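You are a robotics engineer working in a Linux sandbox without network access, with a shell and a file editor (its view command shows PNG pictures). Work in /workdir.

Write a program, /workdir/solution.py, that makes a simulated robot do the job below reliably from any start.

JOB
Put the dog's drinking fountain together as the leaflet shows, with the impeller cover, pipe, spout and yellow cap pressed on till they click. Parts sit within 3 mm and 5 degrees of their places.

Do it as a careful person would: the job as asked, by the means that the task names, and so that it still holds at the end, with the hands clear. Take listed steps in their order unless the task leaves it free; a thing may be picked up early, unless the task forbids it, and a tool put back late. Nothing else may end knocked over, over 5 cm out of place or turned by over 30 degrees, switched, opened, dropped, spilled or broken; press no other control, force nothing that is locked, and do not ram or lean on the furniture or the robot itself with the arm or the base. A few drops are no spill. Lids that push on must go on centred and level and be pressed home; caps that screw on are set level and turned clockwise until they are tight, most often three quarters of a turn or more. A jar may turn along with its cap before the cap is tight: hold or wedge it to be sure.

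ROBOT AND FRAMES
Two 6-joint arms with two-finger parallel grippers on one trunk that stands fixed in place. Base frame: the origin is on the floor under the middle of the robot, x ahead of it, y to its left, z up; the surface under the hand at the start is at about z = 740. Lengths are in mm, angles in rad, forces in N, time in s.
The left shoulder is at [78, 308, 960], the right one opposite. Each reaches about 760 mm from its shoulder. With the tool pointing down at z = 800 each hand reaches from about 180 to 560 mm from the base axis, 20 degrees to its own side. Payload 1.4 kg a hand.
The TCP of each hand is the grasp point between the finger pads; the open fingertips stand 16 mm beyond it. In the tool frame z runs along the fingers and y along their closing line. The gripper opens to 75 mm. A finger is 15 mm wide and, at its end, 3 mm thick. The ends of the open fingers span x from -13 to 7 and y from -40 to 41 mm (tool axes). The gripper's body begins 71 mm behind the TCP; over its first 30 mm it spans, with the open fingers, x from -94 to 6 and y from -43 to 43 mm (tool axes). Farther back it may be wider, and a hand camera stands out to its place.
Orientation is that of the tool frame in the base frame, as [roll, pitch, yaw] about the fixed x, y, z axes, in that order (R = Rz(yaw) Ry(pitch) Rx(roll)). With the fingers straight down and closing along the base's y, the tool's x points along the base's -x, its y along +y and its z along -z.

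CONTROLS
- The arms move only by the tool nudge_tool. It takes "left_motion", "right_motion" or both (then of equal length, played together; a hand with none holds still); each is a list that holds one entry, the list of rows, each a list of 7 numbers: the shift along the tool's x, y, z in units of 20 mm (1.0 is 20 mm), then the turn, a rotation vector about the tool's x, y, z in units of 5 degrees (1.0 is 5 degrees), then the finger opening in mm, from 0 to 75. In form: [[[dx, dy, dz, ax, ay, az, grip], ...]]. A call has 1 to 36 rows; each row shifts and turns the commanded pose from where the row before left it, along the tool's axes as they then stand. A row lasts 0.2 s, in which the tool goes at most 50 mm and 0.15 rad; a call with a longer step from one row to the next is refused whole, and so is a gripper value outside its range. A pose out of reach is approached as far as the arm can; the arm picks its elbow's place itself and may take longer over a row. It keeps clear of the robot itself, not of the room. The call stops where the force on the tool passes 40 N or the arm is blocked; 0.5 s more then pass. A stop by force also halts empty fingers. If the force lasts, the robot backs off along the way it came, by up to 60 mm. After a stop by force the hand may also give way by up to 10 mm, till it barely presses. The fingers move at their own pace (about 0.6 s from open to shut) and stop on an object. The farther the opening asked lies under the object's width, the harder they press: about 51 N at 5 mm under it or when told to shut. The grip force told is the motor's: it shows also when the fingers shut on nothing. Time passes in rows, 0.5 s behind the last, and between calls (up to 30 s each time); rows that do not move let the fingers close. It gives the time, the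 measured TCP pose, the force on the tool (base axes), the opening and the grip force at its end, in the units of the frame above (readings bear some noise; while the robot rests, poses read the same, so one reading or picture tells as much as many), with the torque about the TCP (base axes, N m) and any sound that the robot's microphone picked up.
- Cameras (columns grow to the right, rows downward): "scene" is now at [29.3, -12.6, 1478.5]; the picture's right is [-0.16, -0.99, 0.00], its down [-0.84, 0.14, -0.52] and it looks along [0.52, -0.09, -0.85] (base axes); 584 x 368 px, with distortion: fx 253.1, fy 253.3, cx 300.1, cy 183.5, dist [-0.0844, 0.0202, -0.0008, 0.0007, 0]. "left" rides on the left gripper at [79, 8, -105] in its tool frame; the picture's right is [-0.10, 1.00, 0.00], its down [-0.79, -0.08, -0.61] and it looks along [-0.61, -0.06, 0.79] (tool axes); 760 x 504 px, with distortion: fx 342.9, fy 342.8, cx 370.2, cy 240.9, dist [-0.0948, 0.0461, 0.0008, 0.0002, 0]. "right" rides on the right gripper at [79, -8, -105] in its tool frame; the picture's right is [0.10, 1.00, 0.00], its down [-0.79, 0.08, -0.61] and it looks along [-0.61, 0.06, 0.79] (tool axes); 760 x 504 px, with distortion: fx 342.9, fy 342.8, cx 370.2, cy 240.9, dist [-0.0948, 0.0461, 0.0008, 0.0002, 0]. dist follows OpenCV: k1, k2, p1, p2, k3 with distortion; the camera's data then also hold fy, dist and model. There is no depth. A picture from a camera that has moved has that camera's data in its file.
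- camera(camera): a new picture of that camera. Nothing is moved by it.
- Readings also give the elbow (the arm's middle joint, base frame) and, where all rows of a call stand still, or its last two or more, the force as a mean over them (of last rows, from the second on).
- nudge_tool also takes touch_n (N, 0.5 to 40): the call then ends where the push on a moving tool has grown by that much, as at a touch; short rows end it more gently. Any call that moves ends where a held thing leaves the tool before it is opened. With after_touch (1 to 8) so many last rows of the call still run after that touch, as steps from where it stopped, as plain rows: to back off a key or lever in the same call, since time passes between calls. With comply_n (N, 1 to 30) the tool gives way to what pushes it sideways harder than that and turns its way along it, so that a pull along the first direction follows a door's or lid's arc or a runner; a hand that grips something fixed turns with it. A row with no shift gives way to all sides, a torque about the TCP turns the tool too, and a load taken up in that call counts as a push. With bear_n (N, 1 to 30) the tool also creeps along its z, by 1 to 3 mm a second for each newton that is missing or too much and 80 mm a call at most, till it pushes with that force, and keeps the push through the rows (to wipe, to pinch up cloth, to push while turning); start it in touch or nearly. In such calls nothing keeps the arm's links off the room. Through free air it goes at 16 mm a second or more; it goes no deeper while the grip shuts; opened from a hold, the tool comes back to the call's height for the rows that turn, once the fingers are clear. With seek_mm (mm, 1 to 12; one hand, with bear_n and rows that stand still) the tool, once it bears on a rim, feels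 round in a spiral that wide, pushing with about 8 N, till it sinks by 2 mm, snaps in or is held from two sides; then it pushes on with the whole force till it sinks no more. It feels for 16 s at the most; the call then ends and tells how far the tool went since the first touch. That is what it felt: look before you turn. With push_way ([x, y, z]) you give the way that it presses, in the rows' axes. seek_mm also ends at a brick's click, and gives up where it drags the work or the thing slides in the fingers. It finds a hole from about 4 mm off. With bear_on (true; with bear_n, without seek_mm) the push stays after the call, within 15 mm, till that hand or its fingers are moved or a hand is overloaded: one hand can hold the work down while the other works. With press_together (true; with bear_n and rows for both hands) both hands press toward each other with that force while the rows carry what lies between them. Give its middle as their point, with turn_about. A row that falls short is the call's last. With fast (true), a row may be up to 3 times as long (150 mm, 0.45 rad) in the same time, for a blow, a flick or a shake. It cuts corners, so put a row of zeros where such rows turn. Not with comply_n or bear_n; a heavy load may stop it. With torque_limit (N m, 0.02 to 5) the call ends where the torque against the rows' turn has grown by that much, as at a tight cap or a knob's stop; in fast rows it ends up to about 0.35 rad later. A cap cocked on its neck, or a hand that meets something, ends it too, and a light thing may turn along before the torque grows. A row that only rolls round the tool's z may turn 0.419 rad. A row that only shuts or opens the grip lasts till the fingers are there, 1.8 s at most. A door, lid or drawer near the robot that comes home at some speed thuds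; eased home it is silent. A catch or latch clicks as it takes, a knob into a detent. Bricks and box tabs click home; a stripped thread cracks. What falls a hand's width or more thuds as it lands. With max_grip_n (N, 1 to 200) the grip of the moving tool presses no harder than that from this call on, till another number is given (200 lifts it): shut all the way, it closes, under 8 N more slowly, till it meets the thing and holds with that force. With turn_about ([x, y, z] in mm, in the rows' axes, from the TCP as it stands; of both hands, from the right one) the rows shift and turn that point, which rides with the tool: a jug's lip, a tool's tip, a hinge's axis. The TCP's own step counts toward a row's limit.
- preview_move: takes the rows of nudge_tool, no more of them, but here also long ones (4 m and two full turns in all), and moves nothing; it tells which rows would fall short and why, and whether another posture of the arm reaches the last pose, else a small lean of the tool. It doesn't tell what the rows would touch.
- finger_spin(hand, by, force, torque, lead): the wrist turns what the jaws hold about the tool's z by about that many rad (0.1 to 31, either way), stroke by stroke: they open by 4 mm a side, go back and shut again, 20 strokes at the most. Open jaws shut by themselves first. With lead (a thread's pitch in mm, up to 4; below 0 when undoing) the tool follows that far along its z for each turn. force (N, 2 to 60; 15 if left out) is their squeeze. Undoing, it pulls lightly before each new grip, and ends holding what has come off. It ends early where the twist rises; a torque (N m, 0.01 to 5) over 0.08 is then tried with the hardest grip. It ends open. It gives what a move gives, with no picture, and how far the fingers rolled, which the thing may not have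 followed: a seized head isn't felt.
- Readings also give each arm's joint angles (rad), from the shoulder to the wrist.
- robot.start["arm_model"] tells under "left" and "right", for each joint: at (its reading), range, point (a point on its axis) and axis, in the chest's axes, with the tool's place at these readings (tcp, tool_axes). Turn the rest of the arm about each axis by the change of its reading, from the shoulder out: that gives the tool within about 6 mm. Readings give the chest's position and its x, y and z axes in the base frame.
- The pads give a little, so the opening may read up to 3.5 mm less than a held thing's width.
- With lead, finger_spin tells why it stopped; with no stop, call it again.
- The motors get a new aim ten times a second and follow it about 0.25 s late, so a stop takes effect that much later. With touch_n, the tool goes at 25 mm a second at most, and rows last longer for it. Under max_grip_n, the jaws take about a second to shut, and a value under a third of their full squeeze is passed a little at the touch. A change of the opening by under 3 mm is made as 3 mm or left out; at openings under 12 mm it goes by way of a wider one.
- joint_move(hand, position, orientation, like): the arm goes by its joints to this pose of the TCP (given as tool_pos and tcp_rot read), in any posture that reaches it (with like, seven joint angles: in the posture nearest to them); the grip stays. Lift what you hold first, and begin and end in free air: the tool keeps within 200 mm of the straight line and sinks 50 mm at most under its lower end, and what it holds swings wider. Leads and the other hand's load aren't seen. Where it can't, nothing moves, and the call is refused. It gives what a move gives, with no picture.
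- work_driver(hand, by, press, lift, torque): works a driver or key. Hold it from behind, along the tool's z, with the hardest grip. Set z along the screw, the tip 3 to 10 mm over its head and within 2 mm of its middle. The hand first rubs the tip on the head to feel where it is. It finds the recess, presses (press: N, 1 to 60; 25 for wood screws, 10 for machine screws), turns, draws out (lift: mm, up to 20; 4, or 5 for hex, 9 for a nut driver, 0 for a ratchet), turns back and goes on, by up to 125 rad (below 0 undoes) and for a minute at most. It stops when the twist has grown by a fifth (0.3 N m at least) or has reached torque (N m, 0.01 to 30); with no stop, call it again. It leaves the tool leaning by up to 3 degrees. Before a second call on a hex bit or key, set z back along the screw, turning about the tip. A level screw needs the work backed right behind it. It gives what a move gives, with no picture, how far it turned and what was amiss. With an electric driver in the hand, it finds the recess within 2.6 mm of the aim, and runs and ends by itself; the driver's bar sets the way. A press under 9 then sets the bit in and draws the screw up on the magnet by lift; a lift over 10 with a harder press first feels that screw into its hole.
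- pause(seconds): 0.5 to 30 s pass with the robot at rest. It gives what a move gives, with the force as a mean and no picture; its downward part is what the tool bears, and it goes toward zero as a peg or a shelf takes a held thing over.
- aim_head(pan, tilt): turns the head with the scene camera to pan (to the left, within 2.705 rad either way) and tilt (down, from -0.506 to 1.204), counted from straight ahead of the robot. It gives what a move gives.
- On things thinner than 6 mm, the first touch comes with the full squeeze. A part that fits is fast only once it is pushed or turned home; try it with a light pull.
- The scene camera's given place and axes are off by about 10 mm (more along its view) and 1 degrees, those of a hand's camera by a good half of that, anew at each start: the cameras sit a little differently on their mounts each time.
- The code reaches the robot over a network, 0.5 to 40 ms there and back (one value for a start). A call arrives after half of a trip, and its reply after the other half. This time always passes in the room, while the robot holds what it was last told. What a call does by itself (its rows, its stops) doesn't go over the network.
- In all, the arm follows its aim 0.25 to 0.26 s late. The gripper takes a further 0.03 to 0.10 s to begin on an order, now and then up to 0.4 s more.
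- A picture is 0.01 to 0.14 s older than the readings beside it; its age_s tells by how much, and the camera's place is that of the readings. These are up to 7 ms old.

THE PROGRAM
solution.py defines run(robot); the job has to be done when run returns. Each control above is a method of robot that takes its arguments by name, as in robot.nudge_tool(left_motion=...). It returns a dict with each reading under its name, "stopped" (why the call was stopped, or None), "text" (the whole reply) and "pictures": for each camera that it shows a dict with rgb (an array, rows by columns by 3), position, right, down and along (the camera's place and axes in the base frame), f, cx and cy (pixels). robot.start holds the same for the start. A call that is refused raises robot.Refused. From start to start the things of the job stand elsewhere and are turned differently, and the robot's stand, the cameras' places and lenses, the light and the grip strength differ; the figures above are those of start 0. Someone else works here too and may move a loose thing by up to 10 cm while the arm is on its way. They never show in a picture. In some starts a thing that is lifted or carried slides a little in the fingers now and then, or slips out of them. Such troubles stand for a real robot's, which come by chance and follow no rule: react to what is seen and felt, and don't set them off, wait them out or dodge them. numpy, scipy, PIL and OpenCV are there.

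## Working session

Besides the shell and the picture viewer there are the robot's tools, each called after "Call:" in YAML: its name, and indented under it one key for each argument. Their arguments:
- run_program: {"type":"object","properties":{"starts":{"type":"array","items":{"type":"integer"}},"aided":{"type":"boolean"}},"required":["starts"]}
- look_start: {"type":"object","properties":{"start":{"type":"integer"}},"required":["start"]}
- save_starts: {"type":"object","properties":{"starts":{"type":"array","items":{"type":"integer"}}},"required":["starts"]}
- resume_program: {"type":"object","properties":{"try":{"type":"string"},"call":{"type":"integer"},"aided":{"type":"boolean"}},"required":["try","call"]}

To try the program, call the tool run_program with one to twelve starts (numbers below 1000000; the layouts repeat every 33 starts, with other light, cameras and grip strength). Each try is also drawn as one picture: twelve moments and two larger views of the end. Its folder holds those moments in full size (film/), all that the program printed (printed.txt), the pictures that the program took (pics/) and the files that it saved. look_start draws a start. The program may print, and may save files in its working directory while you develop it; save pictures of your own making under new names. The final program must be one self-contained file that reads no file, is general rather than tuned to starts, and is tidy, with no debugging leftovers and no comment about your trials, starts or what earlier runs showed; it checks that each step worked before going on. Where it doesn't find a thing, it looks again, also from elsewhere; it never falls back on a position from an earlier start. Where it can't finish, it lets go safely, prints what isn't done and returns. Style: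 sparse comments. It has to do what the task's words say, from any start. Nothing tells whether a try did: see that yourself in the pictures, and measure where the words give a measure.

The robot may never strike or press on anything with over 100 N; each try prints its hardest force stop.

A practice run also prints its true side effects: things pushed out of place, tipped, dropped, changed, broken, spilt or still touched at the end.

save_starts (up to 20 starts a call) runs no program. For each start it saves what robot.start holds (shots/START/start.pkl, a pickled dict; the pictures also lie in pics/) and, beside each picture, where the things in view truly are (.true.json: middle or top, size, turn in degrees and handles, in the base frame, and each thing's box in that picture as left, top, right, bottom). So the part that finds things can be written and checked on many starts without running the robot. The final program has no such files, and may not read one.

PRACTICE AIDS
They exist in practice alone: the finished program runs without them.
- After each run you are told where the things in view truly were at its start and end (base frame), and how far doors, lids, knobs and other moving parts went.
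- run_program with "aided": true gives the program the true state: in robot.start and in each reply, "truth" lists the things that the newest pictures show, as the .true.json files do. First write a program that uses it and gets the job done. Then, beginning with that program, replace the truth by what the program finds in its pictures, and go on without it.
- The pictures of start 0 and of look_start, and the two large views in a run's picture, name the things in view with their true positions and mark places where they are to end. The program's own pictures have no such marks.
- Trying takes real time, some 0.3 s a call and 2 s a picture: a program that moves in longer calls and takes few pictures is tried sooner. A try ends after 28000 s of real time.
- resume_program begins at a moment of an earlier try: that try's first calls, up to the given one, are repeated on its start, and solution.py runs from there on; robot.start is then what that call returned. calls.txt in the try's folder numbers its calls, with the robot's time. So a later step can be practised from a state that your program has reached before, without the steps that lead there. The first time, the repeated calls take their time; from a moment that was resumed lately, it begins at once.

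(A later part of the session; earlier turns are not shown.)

```bash
cd /workdir && cat src/a_geo.py src/d_arm.py src/e_world.py
```

```text
"""Puts the dog's drinking fountain together."""
from collections import Counter
from contextlib import suppress
from functools import lru_cache
from itertools import islice

import cv2
import numpy as np
from scipy import ndimage
from scipy.linalg import block_diag
from scipy.spatial.transform import Rotation

HANDS = ('left', 'right')
DEG = np.pi / 180
UP = np.array([0., 0., 1.])
DOWN = np.diag([-1., 1., -1.])


# ---------------------------------------------------------------- frames

def rod(v):
    return cv2.Rodrigues(np.asarray(v, float))[0]


def rotvec(R):
    return Rotation.from_matrix(R).as_rotvec()


def norm(v):
    return np.linalg.norm(v, axis=-1)


def unit(v):
    return v / (norm(v)[..., None] + 1e-12)


def skew(v):
    return np.cross(np.eye(3), v)


def frame(R=np.eye(3), p=(0, 0, 0)):
    T = np.eye(4)
    T[:3, :3], T[:3, 3] = R, p
    return T


def shift(*p):
    return frame(p=p)


def turn(axis, angle):
    return frame(rod(np.eye(3)[axis] * angle))


def inv(T):
    return frame(T[:3, :3].T, -T[:3, :3].T @ T[:3, 3])


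def app(T, X):
    return X @ T[:3, :3].T + T[:3, 3]


def nudged(T, x):
    """T shifted by x[:3] and turned about its own origin by x[3:], in the outer axes."""
    return frame(rod(x[3:]) @ T[:3, :3], T[:3, 3] + x[:3])


def between(A, B):
    return np.r_[B[:3, 3] - A[:3, 3], rotvec(B[:3, :3] @ A[:3, :3].T)]


def lever(d):
    """Carries a small motion over to a point that lies d away."""
    A = np.eye(6)
    A[:3, 3:] = -skew(d)
    return A


def tilt(T):
    return np.arccos(np.clip(T[2, 2], -1, 1))


def aligned(T, axis=UP):
    """T turned the shortest way till its z lies along axis."""
    c = np.cross(T[:3, 2], axis)
    if norm(c) < 1e-9:
        c = T[:3, 0] * 1e-9
    return frame(rod(c / norm(c) * np.arctan2(norm(c), T[:3, 2] @ axis)) @ T[:3, :3], T[:3, 3])


def pointing(p, heading, lean):
    """Tool pose with the fingers down, leaning forward along the heading."""
    return shift(*p) @ turn(2, heading) @ turn(1, -lean) @ frame(DOWN)


class Chain:
    """Kinematics of one arm: a yaw joint, three pitch joints and a two-joint wrist."""
    JOINTS = [0, 1, 3, 4, 5, 6]

    def __init__(self, start, hand):
        m = start['arm_model'][hand]
        self.limits = np.array(m['range'])[self.JOINTS]
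        self.axes = np.array(m['axis'])[self.JOINTS]
        self.points = np.array(m['point'])[self.JOINTS] + start['chest position']
        self.home = frame(Rotation.from_matrix(np.array(m['tool_axes']).T).as_matrix(),
                          np.add(m['tcp'], start['chest position']))
        self.home, self.axes, self.points = self.links(-np.array(m['at'])[self.JOINTS])
        self.axes, self.home[:3, :3] = np.rint(self.axes), np.rint(self.home[:3, :3])
        self.points[1:, 1] = self.points[0, 1]
        self.points[4] = self.points[5] = self.points[5, 0], self.points[0, 1], self.points[5, 2]
        self.base = self.points[0, :2]

    def links(self, q):
        T, axes, points = np.eye(4), [], []
        for a, p, angle in zip(self.axes, self.points, q):
            axes.append(T[:3, :3] @ a)
            points.append(app(T, p))
            R = rod(unit(a) * angle)
            T = T @ frame(R, p - R @ p)
        return T @ self.home, np.array(axes), np.array(points)

    def fk(self, q):
        return self.links(q)[0]

    def jacobian(self, q):
        T, axes, points = self.links(q)
        return np.vstack([np.cross(axes, T[:3, 3] - points).T, axes.T])

    def ik(self, T, offsets=0.):
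        """Joint angles for one pose or a stack of them, and the room (rad) to the nearest limit."""
        P, side = self.points, self.axes[0, 2]
        R = T[..., :3, :3]
        w = T[..., :3, 3] + R @ app(inv(self.home), P[5]) - [*self.base, P[1, 2]]
        yaw = np.arctan2(w[..., 1], w[..., 0])
        ahead = np.cos(yaw)[..., None] * R[..., 0, :] + np.sin(yaw)[..., None] * R[..., 1, :]
        across = np.cos(yaw) * R[..., 1, 2] - np.sin(yaw) * R[..., 0, 2]
        pitch = np.arctan2(ahead[..., 2], R[..., 2, 2]) % (2 * np.pi)
        pin = np.cos(pitch)[..., None] * ahead - np.sin(pitch)[..., None] * R[..., 2, :]
        upper, fore, palm = (complex(*(P[j] - P[i])[[2, 0]]) for i, j in ((1, 2), (2, 3), (3, 5)))
        goal = w[..., 2] + 1j * (np.hypot(w[..., 0], w[..., 1]) - P[1, 0] + P[0, 0]) - palm * np.exp(1j * pitch)
        c = (abs(goal) ** 2 - abs(upper) ** 2 - abs(fore) ** 2) / (2 * abs(upper * fore))
        bend = np.arccos(np.clip(c, -1, 1))
        elbow = bend - np.angle(fore / upper)
        shoulder = np.angle(goal / (upper + fore * np.exp(1j * elbow)))
        q = np.stack([side * yaw, shoulder, elbow, pitch - shoulder - elbow, np.arccos(np.clip(side * across, -1, 1)),
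                      np.arctan2(-side * pin[..., 1], pin[..., 0])], -1) - offsets
        room = np.minimum(q - self.limits[:, 0], self.limits[:, 1] - q).min(-1)
        return q, np.min([room, np.where(c < 1, bend / 2, 1 - c) - 0.15, (self.body_gap(T) - 6) / 200], 0)

    def body_gap(self, T):
        """How far the gripper and its camera stay from the shelf that the arms stand on, and from the arm's foot."""
        palm, camera = (T[..., :3, :3] @ p + T[..., :3, 3] - self.points[1] for p in ([-35, 0, -53], [86, 0, -121]))
        shelf = [np.hypot((p[..., 0] - 61).clip(0), p[..., 2] + 126) - r for p, r in ((palm, 92), (camera, 42))]
        return np.min([*shelf, norm(camera + [20, 0, 6]) - 79], 0)


# ---------------------------------------------------------------- arms

class Trouble(Exception):
    """A step did not work."""


class Arm:
    """Moves one arm through joint angles, leading each joint by the lag it has shown."""
    GIVE = np.array([1., 2., .6, .6, 2., 1.])
    STIFFNESS = np.array([80., 80., 80., 16., 11., 10.]) * 1000

    def __init__(self, link, hand):
        self.link, self.hand = link, hand
        self.chain = Chain(link.robot.start, hand)
        self.aim, self.synced = self.q, False
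        self.grip = 75.
        self.sag = np.zeros(6)
        self.friction = np.array([.003, .007, .005, .006, .004, .004])

    def read(self, name):
        return np.array(self.link.reading[f'{self.hand}_{name}'], float)

    @property
    def pose(self):
        return frame(Rotation.from_euler('xyz', self.read('tcp_rot')).as_matrix(), self.read('tool_pos'))

    @property
    def q(self):
        return self.chain.ik(self.pose)[0]

    @property
    def width(self):
        return float(self.read('width'))

    def split(self, a, b, step):
        """Joint angles from a to b, so close together that the tool goes at most a step between them."""
        n = int(abs(b - a).max() * 200 / step) + 1
        while True:
            aims = np.linspace(a, b, n + 1)
            poses = [self.chain.fk(q) for q in aims]
            d = np.array([between(A, B) for A, B in zip(poses, poses[1:])])
            longest = max(norm(d[:, :3]).max(), norm(d[:, 3:]).max() * 330)
            if longest <= step:
                return list(aims[1:])
            n = int(n * longest / step) + 1

    def send(self, aims, step, **options):
        aims = [q for a, b in zip([self.aim, *aims], aims) for q in self.split(a, b, step)]
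        for i in range(0, len(aims), 36):
            poses = [self.chain.fk(q) for q in (self.aim, *aims[i:i + 36])]
            steps = [inv(a) @ b for a, b in zip(poses, poses[1:])]
            rows = [[*map(float, s[:3, 3] / 20), *map(float, rotvec(s[:3, :3]) / (5 * DEG)), self.grip] for s in steps]
            reply = self.link.call('nudge_tool', **{self.hand + '_motion': [rows]}, **options)
            self.aim = aims[i:i + 36][-1]
            if reply['stopped'] or 'out of reach' in reply['text']:
                self.aim, self.synced = self.q + self.sag, False
                raise Trouble(reply['stopped'] or 'it is out of reach')

    def sync(self):
        """Makes the commanded pose known, which it isn't at first and after a stop."""
        T = self.chain.fk(self.aim)
        with suppress(Trouble):
            self.link.call('joint_move', hand=self.hand, position=T[:3, 3].tolist(),
                           orientation=Rotation.from_matrix(T[:3, :3]).as_euler('xyz').tolist(),
                           like=self.read('joint angles').tolist())
            self.synced = True

    def lag(self, travel):
        return self.sag + np.clip(self.GIVE * travel, -self.friction, self.friction)

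    def move(self, path, step=36., free=True):
        aims, travel = [], 0
        for a, b in zip([self.q, *path], path):
            travel = b - a + np.where(travel * (b - a) > 0, travel, 0)
            aims.append(b + self.lag(travel))
        self.send(aims, step)
        if free:
            self.learn(travel + self.q - path[-1])

    def learn(self, travel):
        """Takes in by how much a move through free air fell short."""
        q = self.q
        miss = self.aim - q - self.lag(travel)
        self.learn_stops(q, miss)
        if abs(miss).max() > (.08 if self.synced else .15):
            self.aim = q + self.sag
            self.sync()
            raise Trouble('the arm was held up')
        if self.synced:
            sense = np.sign(travel) * (abs(self.GIVE * travel) > self.friction)
            self.friction = np.clip(self.friction + .08 * sense * np.clip(miss, -.01, .01), .001, .025)
            self.sag = np.clip(self.sag + .45 * miss, -.06, .06)
            self.synced = abs(miss).max() < .04
        else:
            self.aim = self.aim - .8 * miss

    def learn_stops(self, q, miss):
        """A joint that stays behind near the end of its range has met its stop there."""
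        stuck = (miss[:, None] * [-1, 1] > .045) & (abs(q[:, None] - self.chain.limits) < .2)
        self.chain.limits = np.where(stuck, q[:, None], self.chain.limits)

    def push(self, q, force):
        """Leans the aim so that the tool, held at q, pushes with this force."""
        self.send([q + self.sag + force @ self.chain.jacobian(q)[:3] / self.STIFFNESS], 9)

    def relax(self):
        self.send([self.q + self.sag], 20)

    def fingers(self, width, force=50):
        self.grip = float(np.clip(width, 0, 75))
        with suppress(Trouble):
            return self.send([self.aim], 1, max_grip_n=force)
        self.send([self.aim], 1, max_grip_n=force)


class Link:
    """The robot and its latest readings."""

    def __init__(self, robot):
        self.robot, self.reading, self.snaps = robot, robot.start, 0

    def call(self, control, **arguments):
        try:
            reply = getattr(self.robot, control)(**arguments)
        except self.robot.Refused as refusal:
            raise Trouble(str(refusal)) from None
        self.snaps += sum(str(reply.get('heard')).count(sound) for sound in ('snap', 'click'))
        if control != 'camera':
            self.reading = reply
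        return reply

    def picture(self, hand):
        return self.call('camera', camera=hand)['pictures'][hand]


# ---------------------------------------------------------------- where things are

TABLE = 740.


def doubt(T, sideways, along, lean, spin=.001, pivot=None):
    """Covariance of a pose, by spreads across and along its z; the turns are about the pivot."""
    R = block_diag(T[:3, :3], T[:3, :3])
    A = lever(T[:3, 3] - pivot) @ R if pivot is not None else R
    return A @ np.diag([sideways, sideways, along, lean, lean, spin]) ** 2 @ A.T


class Tracker:
    """One Kalman filter over the errors of the arms, the cameras and the things."""

    def __init__(self):
        self.P, self.nodes = np.zeros((0, 0)), []

    def add(self, node, prior):
        node.slot = slice(len(self.P), len(self.P) + len(prior))
        self.P = block_diag(self.P, prior)
        self.nodes.append(node)

    def fade(self, slot, keep, fresh):
        self.P[slot] *= keep
        self.P[:, slot] *= keep
        self.P[slot, slot] += fresh

    def update(self, H, information, pull):
        PH = self.P @ H.T
        K = PH @ np.linalg.inv(np.eye(len(H)) + information @ H @ PH)
        self.P -= K @ information @ PH.T
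        self.P = (self.P + self.P.T) / 2
        for node in self.nodes:
            node.correct(K[node.slot] @ pull)


class Tool:
    """Where a hand truly is: its readings, corrected by joint offsets, a shift and a drifting rest."""
    OFFSETS = np.array([.45, .4, .4, 2, 1.5, 2.4]) * DEG
    DRIFT = np.array([.8, .8, .8, .33 * DEG, .33 * DEG, .17 * DEG])

    def __init__(self, tracker, chain, q):
        self.tracker, self.chain, self.q = tracker, chain, q
        self.rest = chain.ik(pointing([400, chain.base[1], TABLE + 60], 0, 0))[0]
        self.x = np.zeros(15)
        tracker.add(self, np.diag(np.r_[self.OFFSETS, 2, 2, 4, self.DRIFT]) ** 2)
        self.correct(0)

    def correct(self, dx):
        self.x += dx
        offsets = self.x[:6]
        self.extra = self.x[9:].copy()
        self.extra[:3] += self.x[6:9] + (self.chain.fk(self.rest) - self.chain.fk(self.rest + offsets))[:3, 3]
        self.T = self.truly(self.q)
        self.G = np.hstack([self.chain.jacobian(self.q + offsets), np.eye(6, 3), np.eye(6)])
        self.G[:3, :6] -= self.chain.jacobian(self.rest + offsets)[:3]

    def truly(self, q):
        return nudged(self.chain.fk(q + self.x[:6]), self.extra)

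    def moved(self, q):
        d = between(self.chain.fk(self.q), self.chain.fk(q))
        keep = np.exp(-(norm(d[:3]) + 200 * norm(d[3:]) + 2) / 300)
        self.tracker.fade(slice(self.slot.stop - 6, self.slot.stop), keep, (1 - keep ** 2) * np.diag(self.DRIFT) ** 2)
        self.q = q
        self.x[9:] *= keep
        self.correct(0)

    def sensitivity(self):
        G = np.zeros((6, len(self.tracker.P)))
        G[:, self.slot] = self.G
        return G

    def joints(self, T):
        """Readings at which the hand truly stands at T (one or many), and the room left in the joints."""
        T = T.copy()
        T[..., :3, :3] = rod(-self.extra[3:]) @ T[..., :3, :3]
        T[..., :3, 3] -= self.extra[:3]
        return self.chain.ik(T, self.x[:6])


class Body:
    """A thing or a camera, placed in the room or on a parent. The seventh error is that of its apparent size."""

    def __init__(self, tracker, shape=None):
        self.tracker, self.shape = tracker, shape
        self.parent, self.local, self.size = None, None, 0.
        self.seen, self.missed = 0., 0
        self.carried = self.home = False
        self.tried = Counter()
        tracker.add(self, np.diag([0] * 6 + [.002 + .1 / shape.reach if shape else 0]) ** 2)
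        self.place = slice(self.slot.start, self.slot.stop - 1)

    @property
    def T(self):
        return self.parent.T @ self.local if self.parent else self.local

    @property
    def centre(self):
        return app(self.T, self.shape.middle)

    @property
    def seated(self):
        return isinstance(self.parent, Body)

    def axes(self):
        R = self.parent.T[:3, :3] if self.parent else np.eye(3)
        return block_diag(R, R)

    def put(self, T, prior, parent=None):
        self.parent, self.local, self.missed = parent, inv(parent.T) @ T if parent else T, 0
        self.loosen(prior, 0.)

    def loosen(self, prior, keep=1.):
        self.tracker.fade(self.place, keep, self.axes().T @ prior @ self.axes())

    def correct(self, dx):
        self.size += dx[6]
        if self.local is not None:
            self.local = nudged(self.local, dx[:6])

    def sensitivity(self):
        G = np.zeros((6, len(self.tracker.P)))
        G[:, self.place] = self.axes()
        return G + lever(self.T[:3, 3] - self.parent.T[:3, 3]) @ self.parent.sensitivity() if self.parent else G

    def against(self, other):
        """How the errors move this body as seen from the other."""
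        return self.sensitivity() - lever(self.T[:3, 3] - other.T[:3, 3]) @ other.sensitivity()

    def covariance(self, other):
        H = self.against(other)
        return H @ self.tracker.P @ H.T

    def tie(self, T, spread):
        """Takes in that the body's parent holds it at T."""
        information = np.linalg.inv(spread)
        self.tracker.update(self.against(self.parent), information, information @ between(self.T, T))
        self.home = True

    def apparent(self, camera):
        """The pose in which it should appear to the camera, and how that depends on the errors."""
        H, ray = self.against(camera), self.centre - camera.T[:3, 3]
        H[:3, self.slot.stop - 1] = ray
        return shift(*self.size * ray) @ self.T, H

    def absorb(self, fit, camera, loose):
        """Takes a fit in. If it is too far from what was expected, the body has moved by about loose."""
        guess, H = self.apparent(camera)
        L = lever(guess[:3, 3] - self.centre)
        along = np.outer(fit.ray, fit.ray)
        floor = L @ block_diag((.05 + .0007 * fit.range) ** 2 * np.eye(3) + (.003 * fit.range) ** 2 * along,
                               (.003 + .15 / self.shape.reach) ** 2 * np.eye(3)) @ L.T
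        soften = np.linalg.inv(np.eye(6) + fit.information @ floor)
        information = soften @ fit.information
        pull = soften @ (fit.pull + fit.information @ between(guess, fit.T))
        S = H @ self.tracker.P @ H.T
        move = S @ np.linalg.solve(np.eye(6) + information @ S, pull)
        surprise = move @ np.linalg.solve(S + 1e-3 * floor, move)
        if surprise > 16:
            self.loosen(loose * min(surprise / 60, 1))
        self.tracker.update(H, information, pull)
        self.seen, self.missed = fit.score, 0
        return surprise
```

```bash
cd /workdir && cat src/f_scene.py
```

```text
class Shot:
    """A hand camera's picture with the readings beside it."""

    def __init__(self, hand, picture, q, width):
        self.hand, self.picture, self.q, self.width = hand, picture, q, width


class Scene:
    """What is known of the table, and the ways to learn it from pictures."""
    CELL = 4.
    CORNER = np.array([200., -760.])
    GRID = CORNER + CELL * np.indices((140, 350)).transpose(1, 2, 0)

    def __init__(self, arms, pictures):
        self.tracker = Tracker()
        self.tools, self.cameras, self.white = {}, {}, {}
        for hand, arm in arms.items():
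            view = View(pictures[hand])
            view.T = inv(arm.pose) @ view.T
            fit = Fit(view, Fingers(arm.width), np.eye(4), doubt(np.eye(4), 5, 5, .01, .01, view.T[:3, 3]))
            tool = self.tools[hand] = Tool(self.tracker, arm.chain, arm.q)
            T = tool.T @ inv(fit.T) @ view.T
            self.cameras[hand] = Body(self.tracker)
            self.cameras[hand].put(T, doubt(T, .3, .6, .005, .003, tool.T[:3, 3]), tool)
        self.basin, self.boards = Body(self.tracker, BASIN), []
        self.parts = [Body(self.tracker, shape) for shape in
                      (MOTOR, IMPELLER, COVER, RING, PIPE, PLATE, FILTER, FILTER, DISH, SPOUT, CAP)]
        self.firm = self.leaflet = None

    def bodies(self):
        return [body for body in (self.basin, *self.boards, *self.parts) if body.local is not None]

    def floor(self, xy):
        z = np.full(np.shape(xy)[:-1], TABLE)
        for board in self.boards:
            z[(abs((xy - board.T[:2, 3]) @ board.T[:2, :2]) < BOARD.half).all(-1)] = TABLE + BOARD.height
        if self.basin.local is not None:
            decks = [8.] + [DECKS[part.shape] for part in self.parts if part.seated and part.shape in DECKS]
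            z[norm(xy - self.basin.T[:2, 3]) < BASIN.radius] = TABLE + max(decks)
        return z

    def in_basin(self, part):
        return norm(part.centre[:2] - self.basin.T[:2, 3]) < BASIN.radius

    def view(self, shot):
        view, tool = View(shot.picture, self.white[shot.hand]), self.tools[shot.hand]
        tool.moved(shot.q)
        view.T, view.hand, view.width = self.cameras[shot.hand].T, shot.hand, shot.width
        view.cover(app(tool.T, hand_blocks(shot.width)[:-2]), 3)
        return view

    def fit(self, view, body, T, prior):
        in_front, shapes = None, [body.shape]
        if body.parent is self.tools[view.hand]:
            back = inv(body.parent.T)
            if body.shape.soft:
                shapes = [Squashed(body.shape, inv(back @ T), min((view.width + pad) / (2 * body.shape.radius), 1))
                          for pad in (0, 1.2, 2.4)]

            def in_front(X):
                X = app(back, X)
                return (X[:, 0] > 7) | (abs(X[:, 1]) < view.width / 2 - 1.5)
        others = [other for other in self.bodies() if other is not body and other.shape is not BOARD]
        by_colour = .25 if body.parent and body.shape in (MOTOR, IMPELLER, COVER, PIPE) else .6
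        fits = [Fit(view, shape, T, prior, others, in_front, by_colour) for shape in shapes]
        return max(fits, key=lambda fit: fit.score)

    def looseness(self, body):
        """How a body moves when it moves unnoticed."""
        if body.shape in (BASIN, BOARD):
            return doubt(body.T, 4, .05, .001, .02 * (body.shape is BOARD) + .001)
        spin = .05 if body.shape is PLATE else .001
        if body.home:
            return doubt(body.T, .3, .3, .003, spin)
        if body.seated:
            return doubt(body.T, 1, 3, .03, spin)
        if body.parent:
            return doubt(body.T, 1.5, 4, .08, spin, body.parent.T[:3, 3])
        return doubt(body.T, 4, 1.5, .06, spin)

    def observe(self, view, bodies=None):
        """Fits the bodies that the view should show, and counts it against those that it doesn't."""
        camera = self.cameras[view.hand]
        for body in self.bodies() if bodies is None else bodies:
            view.T = camera.T
            if not view.faces(body.centre, body.shape.reach):
                continue
            T, loose = body.apparent(camera)[0], self.looseness(body)
            prior = body.covariance(camera) + doubt(T, .4, .4, .3 / body.shape.reach)
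            fit = self.fit(view, body, T, prior + .02 * loose)
            if fit.count < 16 or fit.share < .2:
                continue
            if fit.score < .8 * max(body.seen, .5):
                fit = max(fit, self.fit(view, body, T, prior + loose), key=lambda f: f.score - .05 * (f is not fit))
            if fit.score > body.shape.likely or fit.support > .5 and fit.range < 200:
                body.absorb(fit, camera, loose)
            elif fit.share > .5 or body is self.basin and fit.count > 80:
                body.missed += 1
        view.T = camera.T

    def recapture(self, part, view, *falls):
        """Looks for a held or seated part that may have slid or tipped; a ring may hang on what it should go over."""
        middle, camera = shift(*part.shape.middle), self.cameras[view.hand]
        may_hang = part.seated and part.shape is RING
        leans = [(0, 0), (.22, 0), (.45, 0)] + [(.42, 5), (.63, 11)] * may_hang
        turns = [(a, b, aside) for b, aside in leans for a in np.arange(8 if b else 1) * np.pi / 4]
        best = part.shape.sure - .18 * may_hang if part.missed else part.seen + .04, None
        for z in (0, -9, 9, *falls):
            for a, b, aside in turns:
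                tipped = middle @ turn(2, a) @ shift(aside, 0, 0) @ turn(1, b) @ turn(2, -a) @ inv(middle)
                T = shift(0, 0, z) @ part.apparent(camera)[0] @ tipped
                fit = self.fit(view, part, T, doubt(T, 2.5, 3.5, .07, pivot=app(T, part.shape.middle)))
                if fit.score - .1 * b > best[0] and fit.share > .3:
                    best = fit.score - .1 * b, fit.T
        if best[1] is not None:
            part.put(best[1], doubt(best[1], 2, 3, .05), part.parent)
            self.observe(view, [part])

    def paint(self, shots, colours, z):
        """Maps over the table of how much these colours show at height z."""
        X = np.dstack([self.GRID, np.full(self.GRID.shape[:2], z)])
        total, count = 0, .3
        for shot in shots:
            view = self.view(shot)
            if 'sky' not in colours:
                view.cover(app(self.basin.T, BASIN.drum())[None], 1)
            i, shown = view.index(view.project(X))[0], view.shows(X)
            weight = shown * (400 / norm(X - view.T[:3, 3])) ** 2
            total = total + weight * np.array([view.maps[CHANNEL[colour]].ravel()[i] / 255 for colour in colours])
            count = count + weight
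        return total / count

    def balance(self, shots):
        """Takes each camera's white from the bright part of the table."""
        X = np.dstack([self.GRID, np.full(self.GRID.shape[:2], TABLE)])[30:110:2, 60:-60:2].reshape(-1, 3)
        for hand in HANDS:
            views = [View(shot.picture) for shot in shots if shot.hand == hand]
            rgb = np.vstack([view.image.reshape(-1, 3)[view.index(view.project(X[view.shows(X)]))[0]]
                             for view in views])
            low, high = np.percentile(rgb.min(1), [65, 92])
            self.white[hand] = np.median(rgb[(rgb.min(1) >= low) & (rgb.min(1) <= high)], 0)

    def find_basin(self, shots):
        sky = ndimage.gaussian_filter(self.paint(shots, ['sky'], TABLE + 50)[0], 45 / self.CELL)
        T = BASIN.resting(self.GRID[np.unravel_index(sky.argmax(), sky.shape)], TABLE)
        self.basin.put(T, doubt(T, 25, .05, .001))
        self.basin.seen = 0.
        for shot in sorted(shots, key=lambda shot: -Outline(self.view(shot), BASIN, T).count):
            self.observe(self.view(shot), [self.basin])
        return self.basin.seen > BASIN.likely

    def follow_basin(self, view):
        """Searches round about for a basin that is not where it was."""
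        T = self.basin.T
        fits = [self.fit(view, self.basin, shift(x, y, 0) @ T, doubt(T, 20, .5, .003))
                for x in range(-90, 91, 45) for y in range(-90, 91, 45)]
        fit = max(fits, key=lambda fit: fit.score * (fit.count > 60))
        if fit.score > BASIN.sure and fit.count > 60:
            self.basin.put(BASIN.resting(fit.T[:2, 3], TABLE, T[:3, :3]), doubt(T, 4, .05, .001))
            self.observe(view)

    def find_boards(self, shots):
        wood, bare = self.paint(shots, ['wood', 'table'], TABLE + BOARD.height / 2)
        around, yaws, scores = self.CELL * (np.indices((101, 101)).T - 50)[..., ::-1], np.arange(-90, 90, 3) * DEG, []
        for yaw in yaws:
            out = (abs(around @ turn(2, yaw)[:2, :2]) - BOARD.half).max(-1)
            kernel = np.clip(-out / 4, -1, 1) * np.where(abs(out) < 20, 1, .2 * (out < 0))
            scores.append(cv2.filter2D(wood, -1, kernel / kernel.clip(0).sum(), borderType=cv2.BORDER_CONSTANT))
        scores = np.array(scores)
        while scores.max() > .3:
            k, i, j = np.unravel_index(scores.argmax(), scores.shape)
            scores[:, norm(self.GRID - self.GRID[i, j]) < 240] = 0
            T = shift(*self.GRID[i, j], TABLE) @ turn(2, yaws[k])
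            self.boards.append(Body(self.tracker, BOARD))
            self.boards[-1].put(T, doubt(T, 4, .05, .001, .03))
        covered = (self.floor(self.GRID) > TABLE) | (norm(self.GRID - self.basin.T[:2, 3]) < 125)
        labels = ndimage.label(ndimage.binary_erosion((bare > .6) | ndimage.binary_dilation(covered, iterations=4),
                                                      iterations=9))[0]
        self.firm = np.isin(labels, labels[covered & (labels > 0)]) & (self.GRID[..., 0] < self.basin.T[0, 3] + 60)
        for shot in shots:
            self.observe(self.view(shot))

    def find_leaflet(self, shots):
        start = shift(*self.basin.T[:3, 3])
        behind = start @ shift(170, 0, 0)
        views = sorted(map(self.view, shots), key=lambda view: -Outline(view, LEAFLET, behind).count)[:3]
        best = .3
        for x in range(110, 270, 40):
            for y in range(-120, 121, 60):
                T, scores = start @ shift(x, y, 0), []
                for view, spread in zip(views, (22, 5, 5)):
                    fit = Fit(view, LEAFLET, T, doubt(T, spread, 1, .01, .04), [self.basin])
                    T = fit.T
                    scores.append(fit.score)
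                    if fit.score < .7 * best:
                        break
                if sum(scores) / 3 > best:
                    best, self.leaflet = sum(scores) / 3, aligned(shift(0, 0, TABLE - T[2, 3]) @ T)

    def sweep(self, view, shape, R, wanted):
        """How well the view shows the shape, turned by R, resting on each half cell that is wanted."""
        scores = np.zeros([2 * n for n in wanted.shape], np.float32)
        offsets = self.CELL / 2 * np.indices((20, 20)).reshape(2, -1).T
        colours = list({channel for channel in shape.lathes[0].paint if channel})
        for i, j in np.argwhere(wanted.reshape(-1, 10, wanted.shape[1] // 10, 10).any((1, 3))) * 10:
            xy = self.GRID[i, j] + offsets
            places, middle = np.c_[xy, self.floor(xy)], np.r_[xy.mean(0), TABLE + 5]
            pixels = view.index(view.project(places + shape.middle))[0][view.shows(places + shape.middle)]
            if norm(middle - view.T[:3, 3]) > 680 or not len(pixels) or \
                    min(view.maps[channel].ravel()[pixels].max() for channel in colours) < 90:
                continue
            line = Outline(view, shape, shape.resting(middle[:2], middle[2], R), in_front=lambda X: True)
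            if line.share > .5:
                keep = np.random.default_rng(0).permutation(len(line.X))[:90]
                edges, paint = line.match(view.project(np.float32(line.X[keep] + (places - middle)[:, None])), keep)
                scores[2 * i:2 * i + 20, 2 * j:2 * j + 20] = (edges * (.15 + paint)).reshape(20, 20)
        return ndimage.maximum_filter(scores, 5)

    def attitudes(self, shape, odd):
        """Turns in which the shape may rest on a level surface: upright, or else the odd ones."""
        if not odd:
            return [np.eye(3)]
        lying = [(turn(2, yaw) @ turn(1, shape.lying))[:3, :3] for yaw in np.arange(12) * np.pi / 6]
        return lying * (shape not in (PLATE, DISH)) + [DOWN] * (shape not in (PIPE, RING))

    def guesses(self, shape, xy, odd):
        """Poses with covariances that a part near xy may have, also where it rides on a board's edge."""
        found, spin = [], .2 if shape is PLATE else .001
        for R in self.attitudes(shape, odd):
            lying = abs(R[2, 2]) < .5
            for yaw in np.arange(6) * np.pi / 6 if shape is PLATE else [0]:
                T = shape.resting(xy, self.floor(xy), R @ turn(2, yaw)[:3, :3])
                along, lean = (3, .17) if lying else (1.5, min(.04, 1 / shape.radius))
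                found.append((T, doubt(T, 3, along, lean, spin, app(T, shape.middle))))
                for board in self.boards * (not lying):
                    local = (xy - board.T[:2, 3]) @ board.T[:2, :2]
                    out = abs(local) - BOARD.half
                    if -7 < out.max() < shape.radius - 3:
                        way = unit(board.T[:3, :2] @ (np.sign(local) * np.clip(out - out.max() + 6, 0, 6)))
                        angle = np.arcsin(min(BOARD.height / (shape.radius + max(out.max(), 2)), .6))
                        T = shape.resting(xy, TABLE, rod(np.cross(UP, way) * angle) @ T[:3, :3])
                        found.append((T, doubt(T, 3, 2, angle / 3, spin, app(T, shape.middle))))
        return found

    def judge(self, part, xy, views, odd):
        """The best of those poses by the views that show the place best: score, pose, covariance."""
        X = np.r_[xy, TABLE + 15] + 15 * np.vstack([np.eye(3), -np.eye(3)])
        hidden = [BASIN.hides(app(inv(self.basin.T), view.T[:3, 3]), app(inv(self.basin.T), X), 1) for view in views]
        quality = [(view.shows(X) & ~h).mean() ** 2 / norm(X[0] - view.T[:3, 3]) for view, h in zip(views, hidden)]
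        views = [views[i] for i in np.argsort(quality)[::-1][:3] if quality[i] > .45 * max(quality)]
        usual = [Outline(view, part.shape, part.shape.resting(xy, self.floor(xy))).total for view in views]
        best = 0, None, None
        for T, prior in self.guesses(part.shape, xy, odd):
            scores, spread = [], prior
            for view, total in zip(views, usual):
                fit = self.fit(view, part, T, spread)
                richness = min(((fit.total + 3) / (total + 3)) ** .7, 1.1)
                scores.append(fit.score * richness * min(fit.share / .5, 1) - .004 * fit.surprise - .04 * odd)
                if np.mean(scores) < .75 * best[0]:
                    break
                if fit.score:
                    T = fit.T
                    spread = np.linalg.inv(np.linalg.inv(spread) + fit.information / 6) + doubt(T, 1.5, 1.5, .01)
            if scores and np.mean(scores) > best[0]:
                best = np.mean(scores), T, prior
        return best

    def settle(self, part, view, least=0.):
        """Decides by a near view how a loose part rests, searching round about if it has moved; tells if it is seen."""
        xy, tracked = part.centre[:2], 0 if part.missed else part.seen
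        if tracked and self.in_basin(part):
            return True
        score, T, prior = max((self.judge(part, xy, [view], odd) for odd in (False, True)), key=lambda found: found[0])
        if max(score, tracked) < part.shape.sure:
            if not self.find(part, [view], norm(self.GRID - xy) < 150, max(least, tracked)):
                return tracked > 0
        elif part.missed or score > (tracked + .02 if tilt(part.T) < 40 * DEG else .6 * tracked) \
                and T[:3, 2] @ part.T[:3, 2] < np.cos(8 * DEG if tilt(part.T) < 40 * DEG else 30 * DEG):
            part.put(T, prior)
        else:
            return True
        self.observe(view, [part])
        return True

    def free(self, part):
        """Cells in which no other thing stands; the basin counts as open once the part has been carried."""
        cells = np.ones(self.GRID.shape[:2], bool)
        if self.leaflet is not None:
            local = (self.GRID - self.leaflet[:2, 3]) @ self.leaflet[:2, :2]
            cells = (local[..., 0] < 0) | (abs(local[..., 1]) > 215 + local[..., 0])
        for other in self.bodies():
            if other is not part and other.shape is not BOARD and other.parent is None:
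                distance = norm(self.GRID - other.centre[:2])
                cells &= (distance > other.shape.radius + .4 * part.shape.radius) | \
                    (other is self.basin and part.carried) & (distance < 88 - .4 * part.shape.radius)
        return cells

    def find(self, part, views, wanted, least=0.):
        """Searches these views for a loose part among the wanted cells."""
        wanted, least, best = wanted & self.free(part), max(least, part.shape.likely), (0, None, None)
        fine = wanted.repeat(2, 0).repeat(2, 1)
        for odd in (False, True):
            turns = self.attitudes(part.shape, odd)[::-2]
            scores = np.max([np.sort([self.sweep(view, part.shape, R, wanted) for view in views], 0)[-3:].mean(0)
                             for R in turns], 0)
            scores = ndimage.gaussian_filter(scores, 1) * fine
            top = scores.max()
            for _ in range(4):
                i, j = np.unravel_index(scores.argmax(), scores.shape)
                if scores[i, j] <= .7 * top:
                    break
                xy = self.CORNER + self.CELL / 2 * np.array([i, j])
                for trial in (False, True):
                    score, T, prior = self.judge(part, xy, views, trial)
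                    score += .3 * (scores[i, j] - top)
                    best = max(best, (score, T, prior), key=lambda found: found[0])
                    if score > part.shape.sure + .1:
                        break
                scores[max(i - 10, 0):i + 11, max(j - 10, 0):j + 11] = 0
            if best[0] > part.shape.sure:
                break
        if best[0] > least:
            part.put(*best[1:])
            part.seen = best[0]
        return best[0] > least

    def near_boards(self, margin):
        out = [(abs((self.GRID - board.T[:2, 3]) @ board.T[:2, :2]) - BOARD.half).max(-1) for board in self.boards]
        return np.min(out, 0) < margin if len(out) == 2 else np.ones(self.GRID.shape[:2], bool)

    def survey(self, shots, parts, margin):
        views = [self.view(shot) for shot in shots]
        order = (RING, SPOUT, CAP, FILTER, DISH, PLATE, MOTOR, COVER, IMPELLER, PIPE)
        for part in sorted(parts, key=lambda part: order.index(part.shape)):
            self.find(part, views, self.near_boards(margin / 2 if part.shape is PIPE else margin))
        doubtful = [part for part in parts if part.local is None or part.seen < part.shape.sure]
        for shot in shots:
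            self.observe(self.view(shot))
        return doubtful
```

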